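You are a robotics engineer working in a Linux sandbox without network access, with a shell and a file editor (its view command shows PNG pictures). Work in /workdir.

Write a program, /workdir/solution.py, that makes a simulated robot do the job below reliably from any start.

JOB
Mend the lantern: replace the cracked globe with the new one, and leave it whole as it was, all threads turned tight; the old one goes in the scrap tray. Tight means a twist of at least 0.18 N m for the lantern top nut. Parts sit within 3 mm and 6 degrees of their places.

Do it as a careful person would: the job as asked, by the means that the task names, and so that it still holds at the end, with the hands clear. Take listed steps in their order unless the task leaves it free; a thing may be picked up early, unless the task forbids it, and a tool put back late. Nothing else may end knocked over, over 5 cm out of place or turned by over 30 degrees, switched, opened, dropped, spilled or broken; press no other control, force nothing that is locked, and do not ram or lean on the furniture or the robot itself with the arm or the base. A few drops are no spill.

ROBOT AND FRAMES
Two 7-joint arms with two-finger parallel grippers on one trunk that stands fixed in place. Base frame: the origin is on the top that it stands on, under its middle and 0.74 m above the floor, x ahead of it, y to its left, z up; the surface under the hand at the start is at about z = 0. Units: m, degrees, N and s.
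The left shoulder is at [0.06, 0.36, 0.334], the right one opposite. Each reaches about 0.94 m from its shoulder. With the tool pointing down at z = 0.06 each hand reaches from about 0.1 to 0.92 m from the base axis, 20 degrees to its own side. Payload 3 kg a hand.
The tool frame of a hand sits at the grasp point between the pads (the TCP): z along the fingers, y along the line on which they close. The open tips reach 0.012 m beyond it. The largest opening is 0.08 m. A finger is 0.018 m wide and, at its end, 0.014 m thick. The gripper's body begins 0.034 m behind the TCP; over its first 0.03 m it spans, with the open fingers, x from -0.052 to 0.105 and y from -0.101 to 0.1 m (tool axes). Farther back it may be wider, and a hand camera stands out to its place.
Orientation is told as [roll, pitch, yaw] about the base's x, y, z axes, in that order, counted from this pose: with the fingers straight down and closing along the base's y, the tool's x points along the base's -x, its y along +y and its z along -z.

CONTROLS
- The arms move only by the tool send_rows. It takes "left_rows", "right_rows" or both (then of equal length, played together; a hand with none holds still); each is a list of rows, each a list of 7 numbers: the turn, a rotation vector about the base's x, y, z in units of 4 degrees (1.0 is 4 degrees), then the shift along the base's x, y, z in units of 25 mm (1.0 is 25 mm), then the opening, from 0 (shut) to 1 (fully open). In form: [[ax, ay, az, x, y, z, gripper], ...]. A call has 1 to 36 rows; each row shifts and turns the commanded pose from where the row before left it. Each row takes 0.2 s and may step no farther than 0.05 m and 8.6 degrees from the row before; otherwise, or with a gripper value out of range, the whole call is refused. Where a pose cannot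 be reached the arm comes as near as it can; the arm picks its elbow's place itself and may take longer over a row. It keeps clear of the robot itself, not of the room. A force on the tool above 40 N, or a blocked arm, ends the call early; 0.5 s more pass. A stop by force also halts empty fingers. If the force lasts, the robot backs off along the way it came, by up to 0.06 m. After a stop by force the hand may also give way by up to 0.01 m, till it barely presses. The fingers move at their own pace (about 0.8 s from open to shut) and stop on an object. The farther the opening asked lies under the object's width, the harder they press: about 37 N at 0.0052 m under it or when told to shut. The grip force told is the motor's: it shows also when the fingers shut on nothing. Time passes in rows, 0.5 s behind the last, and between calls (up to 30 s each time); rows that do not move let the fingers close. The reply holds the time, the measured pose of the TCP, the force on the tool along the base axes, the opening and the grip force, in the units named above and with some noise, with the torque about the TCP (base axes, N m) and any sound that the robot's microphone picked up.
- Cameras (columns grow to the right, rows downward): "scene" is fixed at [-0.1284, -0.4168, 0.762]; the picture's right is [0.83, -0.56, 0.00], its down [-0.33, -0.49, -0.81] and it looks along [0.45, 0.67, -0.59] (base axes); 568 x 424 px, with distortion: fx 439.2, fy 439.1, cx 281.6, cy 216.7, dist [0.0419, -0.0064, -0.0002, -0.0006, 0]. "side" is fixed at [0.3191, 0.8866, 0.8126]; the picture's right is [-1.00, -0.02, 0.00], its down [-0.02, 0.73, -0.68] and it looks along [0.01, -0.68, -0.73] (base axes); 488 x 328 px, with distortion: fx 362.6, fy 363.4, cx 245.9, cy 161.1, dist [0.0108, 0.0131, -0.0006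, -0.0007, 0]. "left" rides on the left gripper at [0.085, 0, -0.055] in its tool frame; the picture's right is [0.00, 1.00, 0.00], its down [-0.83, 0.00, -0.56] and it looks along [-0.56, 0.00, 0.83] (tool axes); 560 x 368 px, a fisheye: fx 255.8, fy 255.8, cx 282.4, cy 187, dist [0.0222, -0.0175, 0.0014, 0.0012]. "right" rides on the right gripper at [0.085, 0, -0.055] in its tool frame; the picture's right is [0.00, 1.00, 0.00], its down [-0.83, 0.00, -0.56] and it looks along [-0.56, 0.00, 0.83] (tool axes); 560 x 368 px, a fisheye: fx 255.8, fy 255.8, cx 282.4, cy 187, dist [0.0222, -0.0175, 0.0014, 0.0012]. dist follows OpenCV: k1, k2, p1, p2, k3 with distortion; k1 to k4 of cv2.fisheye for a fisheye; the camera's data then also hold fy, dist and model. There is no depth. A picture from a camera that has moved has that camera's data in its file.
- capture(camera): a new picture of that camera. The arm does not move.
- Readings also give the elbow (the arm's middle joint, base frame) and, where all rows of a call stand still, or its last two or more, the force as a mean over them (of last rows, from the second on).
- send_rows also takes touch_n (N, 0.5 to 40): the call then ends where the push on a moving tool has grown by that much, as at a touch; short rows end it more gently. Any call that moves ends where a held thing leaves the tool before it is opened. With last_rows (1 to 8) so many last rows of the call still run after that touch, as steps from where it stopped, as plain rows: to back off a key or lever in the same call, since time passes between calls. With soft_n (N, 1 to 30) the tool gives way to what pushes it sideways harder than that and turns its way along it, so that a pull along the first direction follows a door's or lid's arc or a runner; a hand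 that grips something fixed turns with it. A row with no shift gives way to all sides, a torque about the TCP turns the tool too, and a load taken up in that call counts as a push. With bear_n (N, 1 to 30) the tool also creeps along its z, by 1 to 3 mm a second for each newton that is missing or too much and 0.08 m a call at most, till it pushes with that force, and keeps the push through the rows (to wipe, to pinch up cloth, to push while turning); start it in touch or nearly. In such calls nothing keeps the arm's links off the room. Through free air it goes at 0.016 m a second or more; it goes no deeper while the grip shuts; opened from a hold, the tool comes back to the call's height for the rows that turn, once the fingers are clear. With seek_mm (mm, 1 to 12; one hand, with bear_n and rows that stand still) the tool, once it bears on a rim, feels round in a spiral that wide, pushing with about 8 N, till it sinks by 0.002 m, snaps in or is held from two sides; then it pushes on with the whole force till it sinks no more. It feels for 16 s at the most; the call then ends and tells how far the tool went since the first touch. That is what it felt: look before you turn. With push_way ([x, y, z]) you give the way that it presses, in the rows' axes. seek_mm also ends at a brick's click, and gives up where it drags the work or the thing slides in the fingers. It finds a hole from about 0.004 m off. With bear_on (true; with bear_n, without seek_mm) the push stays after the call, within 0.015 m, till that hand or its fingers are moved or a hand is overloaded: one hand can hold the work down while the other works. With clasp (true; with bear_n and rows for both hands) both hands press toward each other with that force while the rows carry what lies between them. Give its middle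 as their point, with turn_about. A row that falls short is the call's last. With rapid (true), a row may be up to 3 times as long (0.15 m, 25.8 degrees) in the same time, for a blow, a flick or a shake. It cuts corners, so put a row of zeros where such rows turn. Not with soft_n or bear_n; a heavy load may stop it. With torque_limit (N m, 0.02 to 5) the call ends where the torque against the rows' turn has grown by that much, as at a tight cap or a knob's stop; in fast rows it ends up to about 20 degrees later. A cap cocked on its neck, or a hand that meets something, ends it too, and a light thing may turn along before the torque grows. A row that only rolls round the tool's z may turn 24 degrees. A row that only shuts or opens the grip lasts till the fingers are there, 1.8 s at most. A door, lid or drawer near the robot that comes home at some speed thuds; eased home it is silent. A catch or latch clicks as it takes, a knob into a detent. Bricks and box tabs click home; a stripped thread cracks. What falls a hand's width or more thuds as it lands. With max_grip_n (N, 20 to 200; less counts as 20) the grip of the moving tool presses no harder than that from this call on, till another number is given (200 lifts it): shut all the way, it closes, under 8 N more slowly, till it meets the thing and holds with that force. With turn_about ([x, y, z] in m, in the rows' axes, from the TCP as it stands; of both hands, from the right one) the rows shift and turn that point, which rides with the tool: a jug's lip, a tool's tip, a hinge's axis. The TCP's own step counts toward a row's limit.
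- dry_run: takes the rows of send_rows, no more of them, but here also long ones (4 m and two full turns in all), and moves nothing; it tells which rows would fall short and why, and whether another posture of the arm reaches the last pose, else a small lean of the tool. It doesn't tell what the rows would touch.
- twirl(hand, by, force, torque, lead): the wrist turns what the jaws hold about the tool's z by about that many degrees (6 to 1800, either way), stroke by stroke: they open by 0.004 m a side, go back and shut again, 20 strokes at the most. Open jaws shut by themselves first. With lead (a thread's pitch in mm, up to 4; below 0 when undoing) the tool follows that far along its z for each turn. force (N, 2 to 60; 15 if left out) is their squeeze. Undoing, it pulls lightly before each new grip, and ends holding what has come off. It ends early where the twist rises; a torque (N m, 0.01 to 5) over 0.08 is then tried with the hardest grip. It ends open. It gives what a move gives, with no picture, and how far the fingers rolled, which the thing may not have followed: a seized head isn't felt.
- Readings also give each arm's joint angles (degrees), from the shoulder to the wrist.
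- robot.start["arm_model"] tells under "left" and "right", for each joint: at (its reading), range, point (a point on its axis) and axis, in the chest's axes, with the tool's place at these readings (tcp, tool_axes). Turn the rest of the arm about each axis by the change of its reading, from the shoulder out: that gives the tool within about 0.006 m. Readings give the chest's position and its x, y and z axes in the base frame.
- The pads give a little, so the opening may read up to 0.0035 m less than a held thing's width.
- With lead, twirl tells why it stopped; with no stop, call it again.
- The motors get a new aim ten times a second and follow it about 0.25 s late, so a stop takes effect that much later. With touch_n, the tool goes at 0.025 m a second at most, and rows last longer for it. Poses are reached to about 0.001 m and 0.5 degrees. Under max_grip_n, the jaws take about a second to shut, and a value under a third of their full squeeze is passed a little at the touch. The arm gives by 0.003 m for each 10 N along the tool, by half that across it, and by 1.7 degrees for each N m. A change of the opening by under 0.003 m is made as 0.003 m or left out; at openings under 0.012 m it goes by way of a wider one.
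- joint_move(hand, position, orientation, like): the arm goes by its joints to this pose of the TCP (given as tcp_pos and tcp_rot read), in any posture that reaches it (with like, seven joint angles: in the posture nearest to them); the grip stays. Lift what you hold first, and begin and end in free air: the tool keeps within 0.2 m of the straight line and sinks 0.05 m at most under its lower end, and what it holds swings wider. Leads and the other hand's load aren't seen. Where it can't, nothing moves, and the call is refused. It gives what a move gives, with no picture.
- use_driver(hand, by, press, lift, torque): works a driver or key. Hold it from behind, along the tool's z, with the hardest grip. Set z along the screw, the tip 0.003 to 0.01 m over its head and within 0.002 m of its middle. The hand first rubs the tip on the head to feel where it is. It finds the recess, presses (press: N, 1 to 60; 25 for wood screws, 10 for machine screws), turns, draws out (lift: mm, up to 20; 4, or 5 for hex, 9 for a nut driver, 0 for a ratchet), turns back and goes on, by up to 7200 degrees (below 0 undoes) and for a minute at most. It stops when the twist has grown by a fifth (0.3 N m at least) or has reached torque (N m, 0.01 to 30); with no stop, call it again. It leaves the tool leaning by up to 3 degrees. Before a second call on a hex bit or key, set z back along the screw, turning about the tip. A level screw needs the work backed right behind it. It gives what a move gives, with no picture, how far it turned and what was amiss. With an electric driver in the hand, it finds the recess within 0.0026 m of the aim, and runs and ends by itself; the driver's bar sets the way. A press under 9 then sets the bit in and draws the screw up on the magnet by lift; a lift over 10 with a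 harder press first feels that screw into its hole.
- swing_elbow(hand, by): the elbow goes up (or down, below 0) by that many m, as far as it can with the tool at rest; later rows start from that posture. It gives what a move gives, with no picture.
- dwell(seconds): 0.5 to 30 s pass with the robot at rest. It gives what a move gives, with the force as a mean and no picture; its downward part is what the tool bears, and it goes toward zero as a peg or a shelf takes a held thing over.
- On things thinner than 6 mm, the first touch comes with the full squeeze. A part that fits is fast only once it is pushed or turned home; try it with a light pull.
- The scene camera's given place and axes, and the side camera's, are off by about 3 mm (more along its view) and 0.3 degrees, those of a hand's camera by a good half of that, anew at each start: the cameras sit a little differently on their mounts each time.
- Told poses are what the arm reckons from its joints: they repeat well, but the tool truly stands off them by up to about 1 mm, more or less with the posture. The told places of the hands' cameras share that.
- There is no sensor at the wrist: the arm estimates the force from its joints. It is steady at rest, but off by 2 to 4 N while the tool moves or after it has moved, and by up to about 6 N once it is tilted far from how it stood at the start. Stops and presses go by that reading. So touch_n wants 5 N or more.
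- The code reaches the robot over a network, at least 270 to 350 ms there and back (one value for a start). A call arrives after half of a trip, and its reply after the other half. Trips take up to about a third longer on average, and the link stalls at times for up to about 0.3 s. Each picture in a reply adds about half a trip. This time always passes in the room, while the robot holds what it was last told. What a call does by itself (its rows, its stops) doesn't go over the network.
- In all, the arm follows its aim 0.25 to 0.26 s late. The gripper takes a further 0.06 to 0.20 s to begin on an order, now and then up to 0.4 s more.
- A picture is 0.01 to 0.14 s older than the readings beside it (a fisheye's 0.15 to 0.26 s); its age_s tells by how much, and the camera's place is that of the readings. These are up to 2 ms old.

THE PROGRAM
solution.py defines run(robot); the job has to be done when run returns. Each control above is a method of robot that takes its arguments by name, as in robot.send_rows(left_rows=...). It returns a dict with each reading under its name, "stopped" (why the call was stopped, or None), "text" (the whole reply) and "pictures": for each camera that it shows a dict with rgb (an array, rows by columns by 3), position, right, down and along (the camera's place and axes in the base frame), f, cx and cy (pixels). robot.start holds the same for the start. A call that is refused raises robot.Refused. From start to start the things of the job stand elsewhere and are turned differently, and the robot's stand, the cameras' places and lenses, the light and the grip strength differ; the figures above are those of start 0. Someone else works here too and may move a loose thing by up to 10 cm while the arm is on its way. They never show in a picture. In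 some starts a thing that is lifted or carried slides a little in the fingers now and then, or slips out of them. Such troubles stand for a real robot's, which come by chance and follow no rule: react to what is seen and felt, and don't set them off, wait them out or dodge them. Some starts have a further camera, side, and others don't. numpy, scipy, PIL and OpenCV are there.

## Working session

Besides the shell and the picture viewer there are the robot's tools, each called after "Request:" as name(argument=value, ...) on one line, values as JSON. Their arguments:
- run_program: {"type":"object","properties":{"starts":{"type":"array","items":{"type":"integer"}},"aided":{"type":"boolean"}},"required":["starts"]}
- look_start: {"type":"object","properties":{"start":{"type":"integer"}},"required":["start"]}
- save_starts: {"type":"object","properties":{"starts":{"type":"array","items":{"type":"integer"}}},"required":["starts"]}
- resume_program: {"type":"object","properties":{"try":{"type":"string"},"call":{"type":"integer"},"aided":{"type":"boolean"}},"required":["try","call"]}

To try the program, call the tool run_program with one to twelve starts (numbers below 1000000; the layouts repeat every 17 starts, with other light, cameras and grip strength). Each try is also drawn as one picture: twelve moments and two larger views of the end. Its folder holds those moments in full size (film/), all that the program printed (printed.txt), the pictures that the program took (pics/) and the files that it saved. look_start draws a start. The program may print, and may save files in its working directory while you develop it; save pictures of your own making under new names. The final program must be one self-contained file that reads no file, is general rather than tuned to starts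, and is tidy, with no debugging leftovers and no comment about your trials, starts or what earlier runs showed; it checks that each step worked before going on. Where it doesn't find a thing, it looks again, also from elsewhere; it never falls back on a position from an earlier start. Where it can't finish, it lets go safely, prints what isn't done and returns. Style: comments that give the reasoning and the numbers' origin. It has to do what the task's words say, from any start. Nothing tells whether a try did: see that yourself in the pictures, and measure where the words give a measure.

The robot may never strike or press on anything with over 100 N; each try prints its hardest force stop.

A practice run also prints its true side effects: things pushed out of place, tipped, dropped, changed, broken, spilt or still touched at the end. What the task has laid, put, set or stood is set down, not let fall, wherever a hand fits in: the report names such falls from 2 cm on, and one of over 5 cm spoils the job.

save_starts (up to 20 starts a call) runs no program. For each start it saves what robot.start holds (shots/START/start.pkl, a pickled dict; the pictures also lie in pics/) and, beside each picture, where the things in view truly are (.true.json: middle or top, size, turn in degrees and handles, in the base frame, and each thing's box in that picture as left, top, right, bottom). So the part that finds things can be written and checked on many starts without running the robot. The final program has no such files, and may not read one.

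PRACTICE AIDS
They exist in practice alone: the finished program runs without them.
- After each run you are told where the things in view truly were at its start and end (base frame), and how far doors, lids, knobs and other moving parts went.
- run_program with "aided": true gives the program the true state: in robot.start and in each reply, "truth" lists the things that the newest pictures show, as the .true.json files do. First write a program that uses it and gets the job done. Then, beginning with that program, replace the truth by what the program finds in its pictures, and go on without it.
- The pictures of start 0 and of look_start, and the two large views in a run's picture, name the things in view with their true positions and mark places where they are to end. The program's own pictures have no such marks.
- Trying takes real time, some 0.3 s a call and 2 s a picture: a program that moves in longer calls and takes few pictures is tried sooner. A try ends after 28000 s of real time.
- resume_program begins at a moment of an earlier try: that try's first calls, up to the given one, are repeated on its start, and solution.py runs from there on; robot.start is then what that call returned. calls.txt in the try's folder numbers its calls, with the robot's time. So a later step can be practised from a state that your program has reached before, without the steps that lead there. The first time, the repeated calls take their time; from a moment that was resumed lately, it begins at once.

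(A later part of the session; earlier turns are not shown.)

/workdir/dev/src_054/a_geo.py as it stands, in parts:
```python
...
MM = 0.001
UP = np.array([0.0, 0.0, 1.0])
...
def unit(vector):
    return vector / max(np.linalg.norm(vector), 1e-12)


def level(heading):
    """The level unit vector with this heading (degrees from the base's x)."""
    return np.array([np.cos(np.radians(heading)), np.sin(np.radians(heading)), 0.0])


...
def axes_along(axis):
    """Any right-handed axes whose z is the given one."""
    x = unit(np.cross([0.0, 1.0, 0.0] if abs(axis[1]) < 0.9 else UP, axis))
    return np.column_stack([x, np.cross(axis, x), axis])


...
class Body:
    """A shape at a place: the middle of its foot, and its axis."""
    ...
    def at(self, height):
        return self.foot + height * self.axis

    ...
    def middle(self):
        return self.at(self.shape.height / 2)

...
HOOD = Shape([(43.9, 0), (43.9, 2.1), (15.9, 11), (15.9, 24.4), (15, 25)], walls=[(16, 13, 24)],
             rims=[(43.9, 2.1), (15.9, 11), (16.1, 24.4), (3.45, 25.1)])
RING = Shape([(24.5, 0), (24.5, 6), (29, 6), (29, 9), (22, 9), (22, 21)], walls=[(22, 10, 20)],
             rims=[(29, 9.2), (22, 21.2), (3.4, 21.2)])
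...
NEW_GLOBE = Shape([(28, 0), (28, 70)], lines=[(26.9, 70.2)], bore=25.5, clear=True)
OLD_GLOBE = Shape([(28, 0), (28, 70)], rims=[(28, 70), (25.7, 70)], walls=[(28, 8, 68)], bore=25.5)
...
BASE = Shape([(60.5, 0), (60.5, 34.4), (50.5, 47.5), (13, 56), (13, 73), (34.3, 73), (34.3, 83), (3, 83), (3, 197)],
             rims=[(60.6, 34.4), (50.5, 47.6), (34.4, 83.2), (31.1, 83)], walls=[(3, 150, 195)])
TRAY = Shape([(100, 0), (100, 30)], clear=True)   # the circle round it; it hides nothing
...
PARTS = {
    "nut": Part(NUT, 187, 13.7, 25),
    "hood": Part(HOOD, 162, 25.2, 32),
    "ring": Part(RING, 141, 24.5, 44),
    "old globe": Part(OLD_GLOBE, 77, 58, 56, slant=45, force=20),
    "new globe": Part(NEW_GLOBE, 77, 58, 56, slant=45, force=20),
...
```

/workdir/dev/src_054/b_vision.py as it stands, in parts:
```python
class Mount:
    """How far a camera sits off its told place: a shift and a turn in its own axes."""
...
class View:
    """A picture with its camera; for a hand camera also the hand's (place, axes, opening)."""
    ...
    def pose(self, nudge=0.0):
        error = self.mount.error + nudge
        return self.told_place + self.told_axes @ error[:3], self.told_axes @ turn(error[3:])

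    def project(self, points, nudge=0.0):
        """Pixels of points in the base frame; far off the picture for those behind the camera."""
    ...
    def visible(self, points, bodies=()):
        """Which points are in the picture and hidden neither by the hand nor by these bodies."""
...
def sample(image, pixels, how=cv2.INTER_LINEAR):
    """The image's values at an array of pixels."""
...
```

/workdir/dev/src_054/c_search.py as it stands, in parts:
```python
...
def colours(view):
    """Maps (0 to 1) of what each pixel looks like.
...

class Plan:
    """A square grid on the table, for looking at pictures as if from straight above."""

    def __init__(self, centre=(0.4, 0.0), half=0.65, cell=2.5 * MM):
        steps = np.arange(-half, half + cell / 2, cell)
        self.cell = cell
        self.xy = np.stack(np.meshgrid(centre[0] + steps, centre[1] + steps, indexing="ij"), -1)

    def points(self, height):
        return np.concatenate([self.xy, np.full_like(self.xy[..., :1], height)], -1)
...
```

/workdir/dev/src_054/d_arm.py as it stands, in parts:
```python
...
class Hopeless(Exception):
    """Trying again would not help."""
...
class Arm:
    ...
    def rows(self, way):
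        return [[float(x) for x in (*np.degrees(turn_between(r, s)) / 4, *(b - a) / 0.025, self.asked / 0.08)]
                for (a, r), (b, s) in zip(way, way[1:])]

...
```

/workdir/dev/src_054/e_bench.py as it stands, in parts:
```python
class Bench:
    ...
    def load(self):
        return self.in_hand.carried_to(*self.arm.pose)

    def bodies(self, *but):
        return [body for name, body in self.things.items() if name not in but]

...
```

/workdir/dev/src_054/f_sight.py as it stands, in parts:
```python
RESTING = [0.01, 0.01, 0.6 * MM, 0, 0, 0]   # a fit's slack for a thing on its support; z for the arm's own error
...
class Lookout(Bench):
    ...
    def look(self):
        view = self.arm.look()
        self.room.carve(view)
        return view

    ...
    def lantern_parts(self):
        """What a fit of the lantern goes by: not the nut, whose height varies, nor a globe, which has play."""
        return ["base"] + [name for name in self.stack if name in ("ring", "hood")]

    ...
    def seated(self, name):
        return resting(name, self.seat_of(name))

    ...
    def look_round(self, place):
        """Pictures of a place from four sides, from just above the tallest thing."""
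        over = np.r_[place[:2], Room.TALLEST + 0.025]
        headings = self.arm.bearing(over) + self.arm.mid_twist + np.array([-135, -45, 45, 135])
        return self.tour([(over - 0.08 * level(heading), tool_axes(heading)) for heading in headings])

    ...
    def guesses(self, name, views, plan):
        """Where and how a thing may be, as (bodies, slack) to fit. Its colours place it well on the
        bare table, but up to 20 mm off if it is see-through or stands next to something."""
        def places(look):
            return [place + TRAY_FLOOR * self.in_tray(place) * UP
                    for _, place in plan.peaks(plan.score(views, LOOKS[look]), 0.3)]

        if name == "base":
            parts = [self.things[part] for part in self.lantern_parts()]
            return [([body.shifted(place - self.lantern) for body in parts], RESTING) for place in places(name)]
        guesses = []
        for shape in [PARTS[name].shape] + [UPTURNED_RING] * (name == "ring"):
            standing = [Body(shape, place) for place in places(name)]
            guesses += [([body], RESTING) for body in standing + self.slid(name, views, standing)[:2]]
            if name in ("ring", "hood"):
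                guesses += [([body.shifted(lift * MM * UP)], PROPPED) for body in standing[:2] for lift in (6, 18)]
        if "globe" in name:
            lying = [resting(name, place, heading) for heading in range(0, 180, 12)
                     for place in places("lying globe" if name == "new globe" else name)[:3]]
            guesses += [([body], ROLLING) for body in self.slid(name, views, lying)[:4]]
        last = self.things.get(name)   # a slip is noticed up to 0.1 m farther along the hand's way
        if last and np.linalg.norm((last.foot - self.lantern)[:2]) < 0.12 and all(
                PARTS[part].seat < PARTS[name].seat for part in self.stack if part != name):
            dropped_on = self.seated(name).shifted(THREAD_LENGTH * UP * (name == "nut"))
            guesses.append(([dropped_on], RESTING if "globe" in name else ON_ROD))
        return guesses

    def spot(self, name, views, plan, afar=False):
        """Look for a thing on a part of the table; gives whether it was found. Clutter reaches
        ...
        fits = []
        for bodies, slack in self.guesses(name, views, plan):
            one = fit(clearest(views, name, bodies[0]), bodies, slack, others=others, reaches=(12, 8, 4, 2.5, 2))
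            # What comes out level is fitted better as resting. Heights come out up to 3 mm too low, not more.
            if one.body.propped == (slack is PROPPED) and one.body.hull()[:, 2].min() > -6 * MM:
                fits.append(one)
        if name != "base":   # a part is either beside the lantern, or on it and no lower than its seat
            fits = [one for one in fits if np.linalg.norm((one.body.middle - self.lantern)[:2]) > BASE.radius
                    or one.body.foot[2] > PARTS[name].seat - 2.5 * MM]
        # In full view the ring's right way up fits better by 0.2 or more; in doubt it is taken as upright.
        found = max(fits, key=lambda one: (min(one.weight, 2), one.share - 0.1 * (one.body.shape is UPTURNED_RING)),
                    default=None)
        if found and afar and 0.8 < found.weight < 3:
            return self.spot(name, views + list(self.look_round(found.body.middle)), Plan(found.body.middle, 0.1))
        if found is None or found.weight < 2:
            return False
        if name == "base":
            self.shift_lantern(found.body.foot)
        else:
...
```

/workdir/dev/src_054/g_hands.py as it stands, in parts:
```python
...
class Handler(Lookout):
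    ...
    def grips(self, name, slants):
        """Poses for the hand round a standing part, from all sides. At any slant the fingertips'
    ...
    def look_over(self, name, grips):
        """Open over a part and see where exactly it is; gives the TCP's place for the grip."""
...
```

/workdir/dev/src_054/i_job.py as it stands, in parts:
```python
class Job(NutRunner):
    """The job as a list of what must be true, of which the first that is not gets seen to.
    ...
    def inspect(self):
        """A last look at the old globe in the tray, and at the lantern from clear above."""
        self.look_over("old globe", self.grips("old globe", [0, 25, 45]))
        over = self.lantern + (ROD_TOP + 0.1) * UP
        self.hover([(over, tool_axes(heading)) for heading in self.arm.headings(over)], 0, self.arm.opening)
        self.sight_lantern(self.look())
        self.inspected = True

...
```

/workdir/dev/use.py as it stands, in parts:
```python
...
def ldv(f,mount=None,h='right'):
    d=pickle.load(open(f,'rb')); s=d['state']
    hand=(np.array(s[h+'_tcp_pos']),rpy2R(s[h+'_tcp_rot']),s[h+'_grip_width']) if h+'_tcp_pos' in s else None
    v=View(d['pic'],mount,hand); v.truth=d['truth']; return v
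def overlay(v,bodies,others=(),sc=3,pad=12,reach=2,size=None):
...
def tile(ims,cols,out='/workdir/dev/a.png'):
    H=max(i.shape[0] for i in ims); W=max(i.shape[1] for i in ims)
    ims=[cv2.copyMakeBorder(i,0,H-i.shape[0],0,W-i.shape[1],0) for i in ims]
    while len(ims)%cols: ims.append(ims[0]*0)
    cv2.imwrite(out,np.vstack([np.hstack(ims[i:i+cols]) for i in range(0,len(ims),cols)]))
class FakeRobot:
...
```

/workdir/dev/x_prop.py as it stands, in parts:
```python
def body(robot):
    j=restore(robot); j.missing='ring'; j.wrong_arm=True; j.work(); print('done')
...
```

View /workdir/dev/b.png

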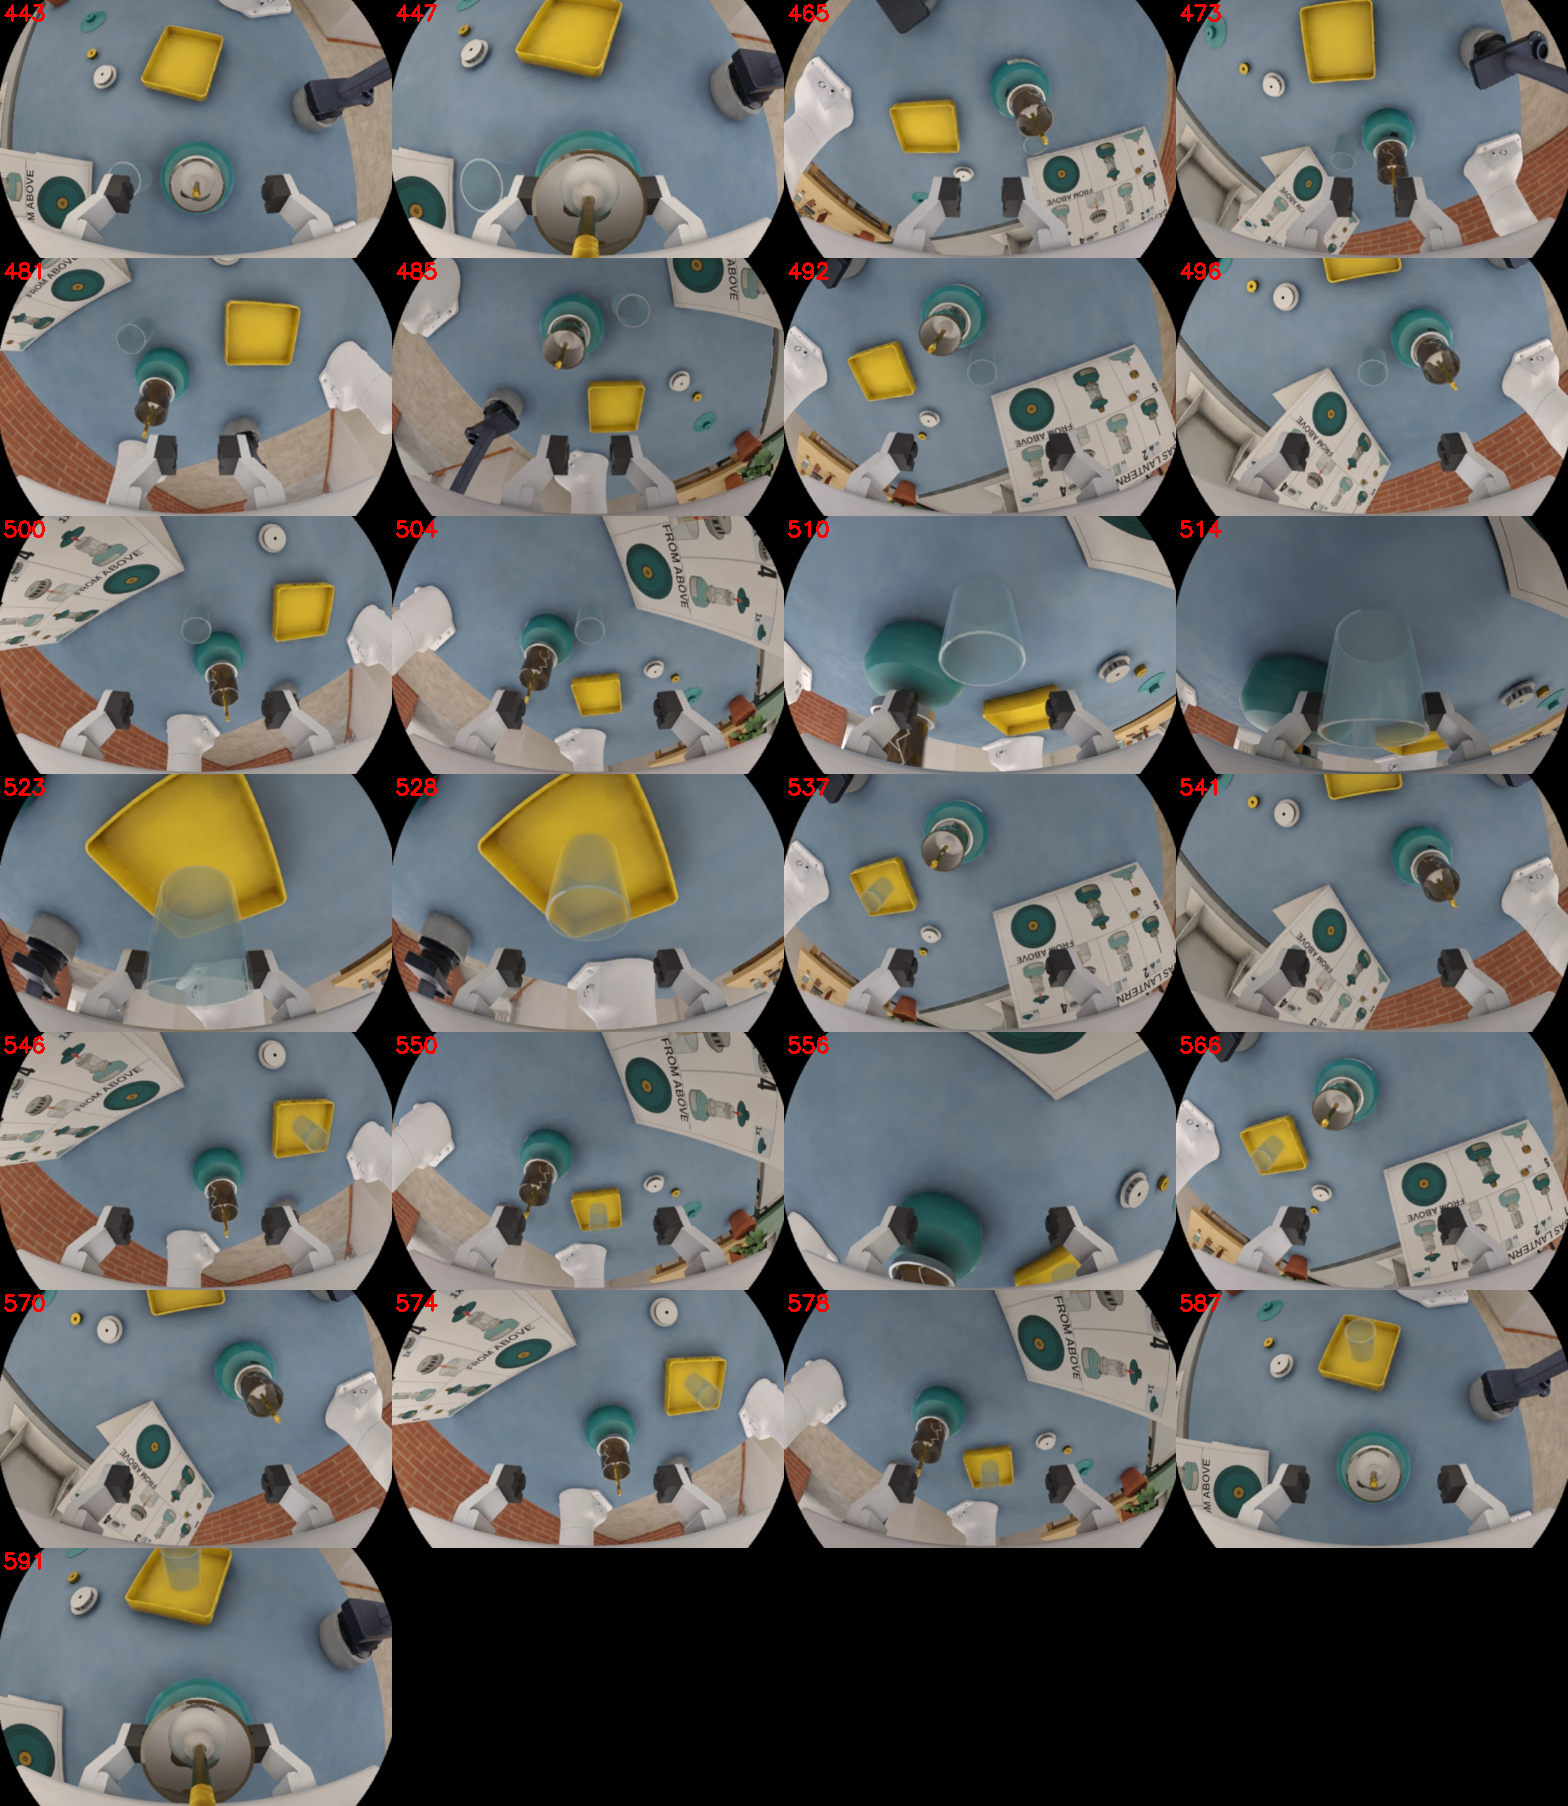

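```bash
cd /workdir; cat > dev/t88.py <<'EOF'
exec(open('/workdir/dev/use.py').read())
import json,time
CAM=np.column_stack([[0,1,0],unit(np.array([-0.83,0,-0.56])),unit(np.array([-0.56,0,0.83]))])
def pv(run,n,mount,opening=0.08):
    f=glob.glob(f'/workdir/runs/{run}/pics/{n:03d}_*.png')[0]; p=json.load(open(f[:-4]+'.json')); p['rgb']=cv2.imread(f)[:,:,::-1]
    R=np.column_stack([p[k] for k in ('right','down','along')])@CAM.T
    return View(p,mount,(np.array(p['position'])-R@[0.085,0,-0.055],R,opening))
def setup():
    run='054_start1097'; j=Job(FakeRobot(pickle.load(open('/workdir/shots/9/start.pkl','rb')))); m=Mount()
    j.stack=['old globe','ring','hood','nut']; j.things['base']=Body(BASE,np.array([0.273,0.08,0])); j.things.update({n:j.seated(n) for n in j.stack})
    f=fit([pv(run,n,m) for n in (36,43,49,55,60,65)],[j.things[n] for n in j.lantern_parts()],RESTING,reaches=(12,8,4,2.5,2,2),mount=m)
    j.stack=[]; j.things={'base':Body(BASE,np.array([0.273,0.082,0])),'tray':Body(TRAY,np.array([0.255,-0.147,0])),'new globe':Body(NEW_GLOBE,np.array([0.383,0.065,0]))}
    return j,m,run
if __name__=='__main__':
    _f=fit
    def fit(*a,**k):
        r=_f(*a,**k); print('    fit',r.body.foot*1e3,'lying' if r.body.lying else '','share %.2f w %.1f'%(r.share,r.weight),*(['soot %.2f'%sootiness(a[0],r.body,k.get('others',()))] if 'sootiness' in globals() and a[0][0].tolerance<1 else [])); return r
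    j,m,run=setup()
    V=[pv(run,n,m,0.02) for n in (465,473,481,485)]
    last=np.mean([v.hand[0]-0.08*v.hand[1][:,0] for v in V],0)*[1,1,0]; print('last',last*1e3,'from lantern',np.linalg.norm(last-j.lantern))
    j.things['old globe']=Body(OLD_GLOBE,last)
    print('old:',j.spot('old globe',V,Plan(last,0.2)),j.things['old globe'].foot*1e3,j.stack)
    j,m,run=setup(); j.things['old globe']=Body(OLD_GLOBE,np.array([0.253,-0.149,0.004]))
    V=[pv(run,n,m) for n in (566,570,574,578)]
    print('new:',j.spot('new globe',V,Plan(j.things['new globe'].foot,0.2)),j.things['new globe'].foot*1e3,j.stack)
EOF
python3 dev/t88.py; ls runs/*/v*.pkl | cut -d/ -f2 | sort -u | wc -l; ls runs/*/v*.pkl | wc -l; nproc; sed -n 60,124p src/a_geo.py; python3 -c "
import pickle,glob;d=pickle.load(open(sorted(glob.glob('/workdir/runs/053_start1083/v*.pkl'))[3],'rb'));print(d['truth']['new globe']);print(d['truth']['cracked globe'])"
```

```text
    fit [271.08  79.02   0.46]  share 0.75 w 17.0
last [263.23  -3.2    0.  ] from lantern 0.08576117681407364
    fit [269.49 104.11  -0.13]  share 0.33 w -0.8
    fit [271.03  77.42  -0.04]  share 0.69 w 0.0
    fit [258.16 107.37   0.05]  share 0.25 w -1.9
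    fit [300.85 135.42  -0.06]  share 0.14 w -4.2
    fit [270.48  85.42  -0.  ]  share 0.00 w -0.0
    fit [272.9   87.41  -0.03]  share 0.00 w -0.0
    fit [261.45  64.55  27.99] lying share 0.60 w 1.4
    fit [261.16  64.8   27.99] lying share 0.67 w 1.8
    fit [251.43  81.21  27.97] lying share 0.42 w 0.2
    fit [284.03  64.31  28.01] lying share 0.53 w 0.8
    fit [272.    81.4   76.45]  share 0.66 w 5.2
old: True [272.    81.4   76.45] ['old globe']
    fit [271.08  79.02   0.46]  share 0.75 w 17.0
    fit [273.57  81.04  78.3 ]  share 0.59 w 2.6
new: True [273.57  81.04  78.3 ] ['new globe']
175
12183
2
    """A solid of revolution. Sizes are given in mm as (radius, height over its foot).

    outline: its outer profile, bottom to top.  rims: circles that show as sharp edges.
    walls: (radius, from, to) of cylinders whose outline shows.  lines: circles that show
    as a thin pale line (the end of a glass tube).  bore: the radius of a hollow middle.
    """

    def __init__(self, outline, rims=(), walls=(), lines=(), bore=0.0, clear=False):
        self.r, self.z = np.array(outline, float).T * MM
        self.z = self.z + 1e-7 * np.arange(len(self.z))   # np.interp wants rising heights
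        self.rims, self.walls, self.lines = (np.array(x, float) * MM for x in (rims, walls, lines))
        self.bore, self.clear = bore * MM, clear
        self.radius, self.height = self.r.max(), self.z[-1]

    def radius_at(self, z):
        return np.interp(z, self.z, self.r, left=-1.0, right=-1.0)


class Body:
    """A shape at a place: the middle of its foot, and its axis."""

    def __init__(self, shape, foot, axis=UP):
        self.shape, self.foot, self.axis = shape, np.array(foot, float), unit(np.array(axis, float))

    def at(self, height):
        return self.foot + height * self.axis

    @property
    def middle(self):
        return self.at(self.shape.height / 2)

    @property
    def lean(self):
        return degrees_between(self.axis, UP)

    @property
    def lying(self):
        return self.lean > 45

    @property
    def propped(self):
        """Whether it rests with one side on something else."""
        return 4 < self.lean <= 45

    @property
    def sole(self):
        """The middle of what it rests on, standing or lying."""
        return self.middle - self.shape.radius * UP if self.lying else self.foot

    def shifted(self, shift):
        return Body(self.shape, self.foot + shift, self.axis)

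    def seen_from(self, origin, axes):
        return Body(self.shape, axes.T @ (self.foot - origin), axes.T @ self.axis)

    def carried_to(self, origin, axes):
        return Body(self.shape, origin + axes @ self.foot, axes @ self.axis)

    def cylindrical(self, points):
        offset = points - self.foot
        z = offset @ self.axis
        return np.sqrt(np.maximum((offset * offset).sum(-1) - z * z, 0)), z

    def gap(self, points):
        """The distance from these points to the body's outer hull; 0 inside it."""
{'name': 'new globe', 'centre': [0.486, 0.175, 0.028], 'size': [0.056, 0.056, 0.07], 'yaw': -11.0, 'tilt': 90, 'foot_top_z': [-0.007, 0.063]}
{'name': 'cracked globe', 'centre': [0.194, 0.135, 0.112], 'size': [0.056, 0.056, 0.07], 'yaw': -150.0, 'tilt': 0, 'foot_top_z': [0.077, 0.147]}
```

```bash
cd /workdir; cat > dev/t89.py <<'EOF'
exec(open('/workdir/dev/use.py').read())
import random,collections,time
def wall(view,body):
    axes=axes_along(body.axis); eye=(view.pose()[0]-body.foot)@axes
    a=np.radians(np.arange(0,360,10)); out=np.column_stack([np.cos(a),np.sin(a),0*a])
    pts=(28.5*MM*out+np.arange(10,61,10)[:,None,None]*MM*UP); way=eye-pts
    facing=(way*out).sum(-1)>0.25*np.linalg.norm(way,axis=-1)
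    return body.foot+pts[facing]@axes.T
fs=sorted(glob.glob('/workdir/runs/0[2-5]*/v*.pkl')); random.seed(1); random.shuffle(fs); rows=[]; t0=time.time()
for f in fs:
    if time.time()-t0>70: break
    d=pickle.load(open(f,'rb')); s=d['state']; F=d.get('fresh') or {}
    if not ({'new globe','cracked globe'}&set(F)) or 'gas lantern base' not in d['truth'] or d['pic'].get('model')!='fisheye': continue
    h=min(('left','right'),key=lambda h:np.linalg.norm(np.array(s[h+'_tcp_pos'])-d['pic']['position']))
    T=d['truth']; base=np.array(T['gas lantern base']['centre'])*[1,1,0]; others=[Body(BASE,base)]
    for k,sh in(('lantern hood',HOOD),('vent ring',RING)):
        if k in T: others.append(Body(sh,np.array(T[k]['centre'])-sh.height/2*UP))
    v=None
    for k in('new globe','cracked globe'):
        if k not in F: continue
        t=F[k]; c=np.array(t['centre'])
        if t['tilt']>80: continue
        b=Body(OLD_GLOBE,c-0.035*UP)
        where='lantern' if np.linalg.norm((c-base)[:2])<0.01 and abs(c[2]-0.112)<0.003 else 'tray' if abs(c[2]-0.039)<0.0015 else 'table' if abs(c[2]-0.035)<0.0015 else None
        if not where: continue
        if where=='lantern' and np.linalg.norm(others[-1].foot-base-0.141*UP)<0.01: where='whole'
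        v=v or ldv(f,None,h); p=wall(v,b)
        if len(p): p=p[v.visible(p,others)]
        if len(p)<12: continue
        px=v.project(p); rows.append((k,where,f,len(p),np.linalg.norm(v.pose()[0]-c),sample(colours(v)['soot'],px).mean()))
pickle.dump(rows,open('/workdir/dev/soot.pkl','wb'))
G=collections.defaultdict(list)
for r in rows: G[r[0],r[1],'far' if r[4]>0.2 else 'near'].append(r[5])
for k in sorted(G): print(k,len(G[k]),np.percentile(G[k],[0,1,5,25,50,75,95,99,100]))
EOF
python3 dev/t89.py
```

```text
('cracked globe', 'lantern', 'far') 146 [0.   0.08 0.11 0.36 0.65 0.74 0.83 0.89 0.91]
('cracked globe', 'lantern', 'near') 42 [0.13 0.14 0.17 0.34 0.41 0.53 0.66 0.79 0.87]
('cracked globe', 'table', 'far') 10 [0.57 0.58 0.59 0.63 0.69 0.73 0.77 0.78 0.78]
('cracked globe', 'tray', 'far') 1008 [0.   0.59 0.84 0.91 0.95 0.97 1.   1.   1.  ]
('cracked globe', 'tray', 'near') 11 [0.67 0.68 0.72 0.86 0.94 0.96 0.99 0.99 0.99]
('cracked globe', 'whole', 'far') 465 [0.   0.04 0.11 0.25 0.44 0.74 0.82 0.88 1.  ]
('cracked globe', 'whole', 'near') 223 [0.01 0.12 0.18 0.32 0.44 0.62 0.77 0.81 0.84]
('new globe', 'lantern', 'far') 88 [0.   0.   0.   0.   0.   0.   0.01 0.02 0.03]
('new globe', 'lantern', 'near') 4 [0.   0.   0.   0.   0.   0.   0.01 0.01 0.01]
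('new globe', 'table', 'far') 1145 [0.   0.   0.   0.   0.   0.   0.01 0.17 0.83]
('new globe', 'table', 'near') 74 [0. 0. 0. 0. 0. 0. 0. 0. 0.]
('new globe', 'whole', 'far') 277 [0.   0.   0.   0.   0.   0.   0.02 0.08 0.14]
('new globe', 'whole', 'near') 147 [0.   0.   0.   0.   0.01 0.02 0.06 0.09 0.15]
```

```bash
cd /workdir; python3 - <<'EOF'
p='src/c_search.py'; s=open(p).read()
s=s.replace('''class Plan:
''','''def soot_shares(views, globe, others):
    """How much of a globe's near wall looks sooty, in each view that shows enough of that wall."""
    outward = np.array([level(heading) for heading in range(0, 360, 10)]) @ axes_along(globe.axis).T
    wall = np.array([globe.at(height * MM) for height in range(10, 61, 10)])[:, None] + 28.5 * MM * outward
    shares = []
    for view in views:
        way = view.pose()[0] - wall
        points = wall[(way * outward).sum(-1) > 0.25 * np.linalg.norm(way, axis=-1)]   # not seen edge on
        points = points[view.visible(points, others)] if len(points) else points
        if len(points) > 12:
            shares.append(sample(colours(view)["soot"], view.project(points)).mean())
    return shares


def mistaken(views, name, body, others):
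    """Whether what is taken for one globe is the other, whose outline is the same. In most views a
    third or more of the old globe's wall looks sooty, and next to none of the new one's."""
    shares = soot_shares(views, body, others) if "globe" in name else []
    return bool(shares) and (np.median(shares) > 0.15) != (name == "old globe")


class Plan:
''',1); open(p,'w').write(s)
p='src/f_sight.py'; s=open(p).read()
s=s.replace('''                    or one.body.foot[2] > PARTS[name].seat - 2.5 * MM]
''','''                    or one.body.foot[2] > PARTS[name].seat - 2.5 * MM]
        fits = [one for one in fits if not mistaken(views, name, one.body, others)]
''',1); open(p,'w').write(s)
p='src/i_job.py'; s=open(p).read()
s=s.replace('''        self.look_over("old globe", self.grips("old globe", [0, 25, 45]))
''','''        self.look_over("old globe", self.grips("old globe", [0, 25, 45]))
        if mistaken([self.look()], "old globe", self.things["old globe"], self.bodies("old globe")):
            del self.things["old globe"]
            raise Hopeless("the globe in the tray is the clear one")
''',1); open(p,'w').write(s)
EOF
cat > dev/t90.py <<'EOF'
__name__='x'; exec(open('/workdir/dev/t88.py').read())
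j,m,run=setup()
B=Body(OLD_GLOBE,np.array([0.253,-0.149,0.004])); L=Body(OLD_GLOBE,np.array([0.273,0.082,0.077]))
for ns in((528,),(537,541,546,550),(566,570,574,578),(587,),(968,)): print('clear in tray',ns,np.array(soot_shares([pv(run,n,m) for n in ns],B,[j.things['base']])),'old on lantern',np.array(soot_shares([pv(run,n,m) for n in ns],L,[j.things['base']])))
good=mistaken
V=[pv(run,n,m,0.02) for n in (465,473,481,485)]; V2=[pv(run,n,m) for n in (566,570,574,578)]
base=dict(j.things)
for nm,f in(('without',lambda *a:False),('with',good)):
    mistaken=f; out=[]
    for dx,dy in((0,0),(0.001,0.001),(0,-0.04),(0.02,-0.02),(0.0015,0.02)):
        last=np.array([0.263+dx,-0.003+dy,0]); j.things=dict(base); j.stack=[]; j.things['old globe']=Body(OLD_GLOBE,last)
        out.append((j.spot('old globe',V,Plan(last,0.2)),(j.things['old globe'].foot*1e3).round().tolist()))
    print(nm,out)
    j.things=dict(base); j.stack=[]; j.things['old globe']=B
    print('  new on lantern?',j.spot('new globe',V2,Plan(j.things['new globe'].foot,0.2)),j.stack)
EOF
cat > dev/t91.py <<'EOF'
exec(open('/workdir/dev/use.py').read())
import collections,time
G=collections.defaultdict(list); t0=time.time()
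for d in sorted(glob.glob('/workdir/runs/*/fits.pkl'),reverse=True):
    if time.time()-t0>100: print('stopped at',d); break
    run=os.path.dirname(d); seen=set()
    for F in pickle.load(open(d,'rb')):
        if len(F['views'])<3 or None in F['views'] or F['shapes'][0] not in('OLD_GLOBE','NEW_GLOBE','LYING_GLOBE') or F['share']<0.5: continue
        b=Body(globals()[F['shapes'][0]],*F['poses'][0]); key=(F['views'][-1],*(b.middle/0.02).round())
        if key in seen: continue
        seen.add(key); T=pickle.load(open(f"{run}/v{F['views'][-1]:04d}.pkl",'rb'))['truth']
        k=[k for k in('new globe','cracked globe') if k in T and np.linalg.norm(T[k]['centre']-b.middle)<0.008]
        if not k: continue
        V=[]
        for n in F['views']:
            f=f'{run}/v{n:04d}.pkl'; x=pickle.load(open(f,'rb')); s=x['state']; h=min(('left','right'),key=lambda h:np.linalg.norm(np.array(s[h+'_tcp_pos'])-x['pic']['position']))
            m=Mount(); m.error=F['mount']; V.append(ldv(f,m,h))
        sh=soot_shares(V,b,[Body(globals()[n],p,a) for n,p,a in F['others'] if n in globals()])
        G[k[0],'lying' if b.lying else 'lantern' if b.middle[2]>0.08 else 'standing'].append(np.median(sh) if sh else -1)
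for k in sorted(G): print(k,len(G[k]),np.sort(G[k])[:6],np.sort(G[k])[-6:])
EOF
python3 dev/t91.py > dev/t91.out 2>&1 & python3 dev/t90.py; wait; cat dev/t91.out
```

```text
clear in tray (528,) [0.05] old on lantern []
clear in tray (537, 541, 546, 550) [0.   0.   0.02] old on lantern [0.76 0.84 0.79]
clear in tray (566, 570, 574, 578) [0.   0.   0.02] old on lantern [0.78 0.85 0.79]
clear in tray (587,) [0.01] old on lantern []
clear in tray (968,) [] old on lantern []
without [(True, [272.0, 81.0, 76.0]), (True, [382.0, 65.0, -1.0]), (False, [263.0, -43.0, 0.0]), (True, [272.0, 81.0, 76.0]), (True, [382.0, 65.0, -1.0])]
  new on lantern? True ['new globe']
with [(True, [272.0, 81.0, 76.0]), (True, [272.0, 81.0, 76.0]), (False, [263.0, -43.0, 0.0]), (True, [272.0, 81.0, 76.0]), (True, [272.0, 81.0, 76.0])]
  new on lantern? False []
('cracked globe', 'lantern') 2 [0.8  0.82] [0.8  0.82]
('cracked globe', 'standing') 3 [0.03 0.95 0.96] [0.03 0.95 0.96]
('new globe', 'lying') 28 [0. 0. 0. 0. 0. 0.] [0. 0. 0. 0. 0. 0.]
('new globe', 'standing') 165 [0. 0. 0. 0. 0. 0.] [0.   0.   0.02 0.02 0.02 0.02]
```

```bash
cd /workdir; cat > dev/t92.py <<'EOF'
exec(open('/workdir/dev/use.py').read())
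import time,re
ims=[]
def vw(f,err=None):
    x=pickle.load(open(f,'rb')); s=x['state']; h=min(('left','right'),key=lambda h:np.linalg.norm(np.array(s[h+'_tcp_pos'])-x['pic']['position']))
    m=Mount()
    if err is not None: m.error=err
    return ldv(f,m,h)
for d in sorted(glob.glob('/workdir/runs/*/fits.pkl'),reverse=True):
    run=os.path.dirname(d); seen=set()
    for F in pickle.load(open(d,'rb')):
        if None in F['views'] or F['shapes'][0] not in('OLD_GLOBE','LYING_GLOBE') or F['share']<0.45: continue
        if len(F['views'])<3 and F['shapes'][0]=='OLD_GLOBE': continue
        b=Body(globals()[F['shapes'][0]],*F['poses'][0]); key=(F['views'][-1],*(b.middle/0.02).round())
        if key in seen: continue
        seen.add(key); T=pickle.load(open(f"{run}/v{F['views'][-1]:04d}.pkl",'rb'))['truth']
        if 'cracked globe' not in T or np.linalg.norm(T['cracked globe']['centre']-b.middle)>0.01: continue
        V=[vw(f'{run}/v{n:04d}.pkl',F['mount']) for n in F['views']]
        sh=soot_shares(V,b,[Body(globals()[n],p,a) for n,p,a in F['others'] if n in globals()])
        print(run[-14:],F['views'],'lying' if b.lying else '',T['cracked globe'],'share %.2f'%F['share'],np.array(sh))
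        if sh and np.median(sh)<0.3: ims+=[overlay(v,[b],size=300,pad=30) for v in V[:4]]
if ims: tile(ims,4,'/workdir/dev/b.png')
EOF
python3 dev/t92.py; grep -l "old globe slipped" runs/*/printed.txt
```

```text
s/034_start224 [682, 689, 697, 702]  {'name': 'cracked globe', 'centre': [0.263, -0.034, 0.039], 'size': [0.056, 0.056, 0.07], 'yaw': -62.0, 'tilt': 0, 'foot_top_z': [0.004, 0.074]} share 0.58 [0.94 0.95 0.96 0.95]
ns/031_start87 [412, 416, 420, 424]  {'name': 'cracked globe', 'centre': [0.216, 0.124, 0.112], 'size': [0.056, 0.056, 0.07], 'yaw': -146.0, 'tilt': 0, 'foot_top_z': [0.077, 0.147]} share 0.60 [0.79 0.81 0.81 0.78]
ns/030_start73 [392, 396, 400, 404]  {'name': 'cracked globe', 'centre': [0.444, -0.183, 0.035], 'size': [0.056, 0.056, 0.07], 'yaw': 17.0, 'tilt': 0, 'foot_top_z': [0.0, 0.07]} share 0.58 [0.03 0.44 0.03]
ns/030_start72 [396, 400, 404, 408]  {'name': 'cracked globe', 'centre': [0.283, 0.115, 0.112], 'size': [0.056, 0.056, 0.07], 'yaw': -53.0, 'tilt': 0, 'foot_top_z': [0.077, 0.147]} share 0.58 [0.82 0.83 0.86 0.78]
ns/029_start68 [764, 771, 779, 784]  {'name': 'cracked globe', 'centre': [0.248, -0.042, 0.039], 'size': [0.056, 0.056, 0.07], 'yaw': -18.0, 'tilt': 0, 'foot_top_z': [0.004, 0.074]} share 0.55 [0.89 0.98 0.96 0.95]
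runs/030_start72/printed.txt
runs/031_start87/printed.txt
runs/042_start1001/printed.txt
runs/047_start1037/printed.txt
runs/050_start1062/printed.txt
runs/054_start1092/printed.txt
runs/054_start1097/printed.txt
```

View /workdir/dev/b.png

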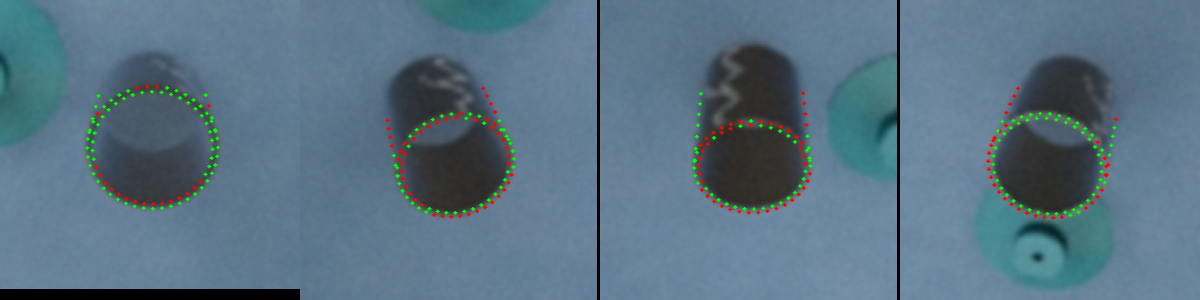

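```bash
cd /workdir; python3 - <<'EOF'
p='src/c_search.py'; s=open(p).read()
old=s[s.index('def soot_shares'):s.index('def mistaken')]
new='''def soot_shares(views, globe, others):
    """How much of a globe's wall looks sooty, in each view that shows a third of it or more."""
    outward = np.array([level(heading) for heading in range(0, 360, 10)]) @ axes_along(globe.axis).T
    wall = np.vstack([globe.at(height * MM) + 25 * MM * outward for height in range(10, 61, 10)])
    shown = [(view, wall[view.visible(wall, others)]) for view in views]
    return [sample(colours(view)["soot"], view.project(points)).mean()
            for view, points in shown if len(points) > len(wall) / 3]


'''
s=s.replace(old,new); open(p,'w').write(s)
p='dev/t89.py'; s=open(p).read()
s=s[:s.index("        v=v or ldv(f,None,h); p=wall")]+'''        v=v or ldv(f,None,h); sh=soot_shares([v],b,others)
        if sh: rows.append((k,where,f,0,np.linalg.norm(v.pose()[0]-c),sh[0]))
'''+s[s.index("pickle.dump(rows"):]
s=s.replace("if not where: continue","if not where: continue\n        if where=='tray' and random.random()<0.8: continue").replace('>70','>55')
open(p,'w').write(s)
EOF
(python3 dev/t89.py > dev/t89.out 2>&1) & python3 dev/t92.py | cut -c1-40,150-; python3 dev/t90.py; python3 dev/t91.py; wait; cat dev/t89.out
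python3 - <<'EOF'
import cv2,glob,numpy as np,re
rows=[]
for r in ('042_start1001','047_start1037','050_start1062','054_start1092'):
    fs=sorted(glob.glob(f'/workdir/runs/{r}/pics/*right.png')); print(r,[f.split('/')[-1][:3] for f in fs if 380<int(f.split('/')[-1][:3])<560])
EOF
```

```text
s/034_start224 [682, 689, 697, 702]  {'n0, 'foot_top_z': [0.004, 0.074]} share 0.58 [0.8  0.91 0.9  0.83]
ns/031_start87 [412, 416, 420, 424]  {'n0, 'foot_top_z': [0.077, 0.147]} share 0.60 [0.68 0.69 0.69 0.69]
ns/030_start73 [392, 396, 400, 404]  {'n, 'foot_top_z': [0.0, 0.07]} share 0.58 [0.   0.27 0.51 0.17]
ns/030_start72 [396, 400, 404, 408]  {'n, 'foot_top_z': [0.077, 0.147]} share 0.58 [0.61 0.68 0.7  0.65]
ns/029_start68 [764, 771, 779, 784]  {'n0, 'foot_top_z': [0.004, 0.074]} share 0.55 [0.74 0.89 0.89 0.87]
clear in tray (528,) [0.14] old on lantern []
clear in tray (537, 541, 546, 550) [0.06 0.04 0.08] old on lantern [0.43 0.64 0.76 0.71]
clear in tray (566, 570, 574, 578) [0.05 0.04 0.09] old on lantern [0.42 0.65 0.76 0.71]
clear in tray (587,) [0.05] old on lantern [0.14]
clear in tray (968,) [0.] old on lantern []
without [(True, [272.0, 81.0, 76.0]), (True, [382.0, 65.0, -1.0]), (False, [263.0, -43.0, 0.0]), (True, [272.0, 81.0, 76.0]), (True, [382.0, 65.0, -1.0])]
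  new on lantern? True ['new globe']
with [(True, [272.0, 81.0, 76.0]), (True, [272.0, 81.0, 76.0]), (False, [263.0, -43.0, 0.0]), (True, [272.0, 81.0, 76.0]), (True, [272.0, 81.0, 76.0])]
  new on lantern? False []
('cracked globe', 'lantern') 2 [0.67 0.69] [0.67 0.69]
('cracked globe', 'standing') 3 [0.22 0.87 0.88] [0.22 0.87 0.88]
('new globe', 'lying') 28 [0. 0. 0. 0. 0. 0.] [0. 0. 0. 0. 0. 0.]
('new globe', 'standing') 165 [0. 0. 0. 0. 0. 0.] [0. 0. 0. 0. 0. 0.]
('cracked globe', 'lantern', 'far') 110 [0.03 0.03 0.08 0.24 0.49 0.6  0.69 0.75 0.79]
('cracked globe', 'lantern', 'near') 41 [0.21 0.21 0.21 0.33 0.39 0.44 0.55 0.57 0.58]
('cracked globe', 'table', 'far') 9 [0.55 0.56 0.58 0.64 0.74 0.74 0.78 0.79 0.79]
('cracked globe', 'table', 'near') 6 [0.   0.   0.   0.   0.   0.03 0.27 0.33 0.35]
('cracked globe', 'tray', 'far') 191 [0.   0.48 0.82 0.93 0.97 0.99 1.   1.   1.  ]
('cracked globe', 'tray', 'near') 16 [0.08 0.09 0.12 0.22 0.31 0.38 0.64 0.65 0.65]
('cracked globe', 'whole', 'far') 137 [0.35 0.4  0.43 0.55 0.64 0.71 0.79 0.86 0.89]
('cracked globe', 'whole', 'near') 75 [0.01 0.02 0.03 0.09 0.25 0.45 0.53 0.56 0.56]
('new globe', 'lantern', 'far') 139 [0.   0.   0.   0.   0.   0.01 0.03 0.04 0.05]
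('new globe', 'lantern', 'near') 5 [0.   0.   0.   0.   0.02 0.02 0.02 0.03 0.03]
('new globe', 'table', 'far') 1388 [0.   0.   0.   0.   0.   0.   0.07 0.13 0.45]
('new globe', 'table', 'near') 163 [0. 0. 0. 0. 0. 0. 0. 0. 0.]
('new globe', 'whole', 'far') 110 [0.   0.   0.   0.   0.   0.   0.02 0.04 0.08]
('new globe', 'whole', 'near') 47 [0.   0.   0.   0.   0.   0.   0.01 0.02 0.02]
042_start1001 ['382', '387', '401', '406', '419', '423', '437', '442', '450', '455', '467', '471', '476', '480', '486', '490', '497', '503', '510', '514', '521', '528', '534', '538', '548', '555']
047_start1037 ['383', '389', '393', '403', '407', '411', '415', '421', '426', '437', '442', '448', '452', '458', '466', '470', '477', '481', '488', '494', '499', '505', '509', '519', '526', '532', '536', '549', '555']
050_start1062 ['383', '389', '393', '405', '410', '416', '421', '430', '434', '438', '442', '450', '454', '465', '471', '478', '482', '486', '490', '499', '509', '513', '517', '521', '528', '532', '536', '540', '548', '552']
054_start1092 ['390', '395', '401', '405', '417', '422', '428', '432', '450', '457', '465', '471', '479', '483', '493', '497', '501', '505', '513', '517', '529', '534', '541', '548', '553']
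```

```bash
cd /workdir; python3 - <<'EOF'
p='src/c_search.py'; s=open(p).read()
old=s[s.index('def mistaken'):s.index('class Plan:')]
new='''def mistaken(views, name, body, others):
    """Whether what is taken for one globe is the other, whose outline is the same. From several sides,
    20 % (steeply from above) to 90 % of the old globe's wall looks sooty, and 6 % at most of the new one's."""
    shares = soot_shares(views, body, others) if "globe" in name else []
    return bool(shares) and (np.median(shares) > 0.1) != (name == "old globe")


'''
s=s.replace(old,new); open(p,'w').write(s)
p='src/f_sight.py'; s=open(p).read()
assert s.count('[:2]) < 0.12 and all(')==1
s=s.replace('[:2]) < 0.12 and all(','[:2]) < 0.15 and all(').replace("a slip is noticed up to 0.1 m farther","a slip is noticed some 0.1 m farther"); open(p,'w').write(s)
p='src/i_job.py'; s=open(p).read()
old=s[s.index('        if mistaken([self.look()]'):s.index('            del self.things["old globe"]')]
s=s.replace(old,'''        globe = self.things["old globe"]
        if mistaken(list(self.look_round(globe.middle)), "old globe", globe, self.bodies("old globe")):
'''); open(p,'w').write(s)
EOF
dev/build.sh && python3 dev/lint.py; awk 'length>120' solution.py; diff dev/final_054.py solution.py; cp solution.py dev/final_055.py; rm -rf dev/src_055; cp -r src dev/src_055; python3 dev/t90.py | tail -2
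```

```text
509a510,525
> def soot_shares(views, globe, others):
>     """How much of a globe's wall looks sooty, in each view that shows a third of it or more."""
>     outward = np.array([level(heading) for heading in range(0, 360, 10)]) @ axes_along(globe.axis).T
>     wall = np.vstack([globe.at(height * MM) + 25 * MM * outward for height in range(10, 61, 10)])
>     shown = [(view, wall[view.visible(wall, others)]) for view in views]
>     return [sample(colours(view)["soot"], view.project(points)).mean()
>             for view, points in shown if len(points) > len(wall) / 3]
> 
> 
> def mistaken(views, name, body, others):
>     """Whether what is taken for one globe is the other, whose outline is the same. From several sides,
>     20 % (steeply from above) to 90 % of the old globe's wall looks sooty, and 6 % at most of the new one's."""
>     shares = soot_shares(views, body, others) if "globe" in name else []
>     return bool(shares) and (np.median(shares) > 0.1) != (name == "old globe")
> 
> 
1219,1220c1235,1236
<         last = self.things.get(name)   # a slip is noticed up to 0.1 m farther along the hand's way
<         if last and np.linalg.norm((last.foot - self.lantern)[:2]) < 0.12 and all(
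---
>         last = self.things.get(name)   # a slip is noticed some 0.1 m farther along the hand's way
>         if last and np.linalg.norm((last.foot - self.lantern)[:2]) < 0.15 and all(
1243a1260
>         fits = [one for one in fits if not mistaken(views, name, one.body, others)]
1826a1844,1847
>         globe = self.things["old globe"]
>         if mistaken(list(self.look_round(globe.middle)), "old globe", globe, self.bodies("old globe")):
>             del self.things["old globe"]
>             raise Hopeless("the globe in the tray is the clear one")
with [(True, [272.0, 81.0, 76.0]), (True, [272.0, 81.0, 76.0]), (True, [272.0, 81.0, 76.0]), (True, [272.0, 81.0, 76.0]), (True, [272.0, 81.0, 76.0])]
  new on lantern? False []
```

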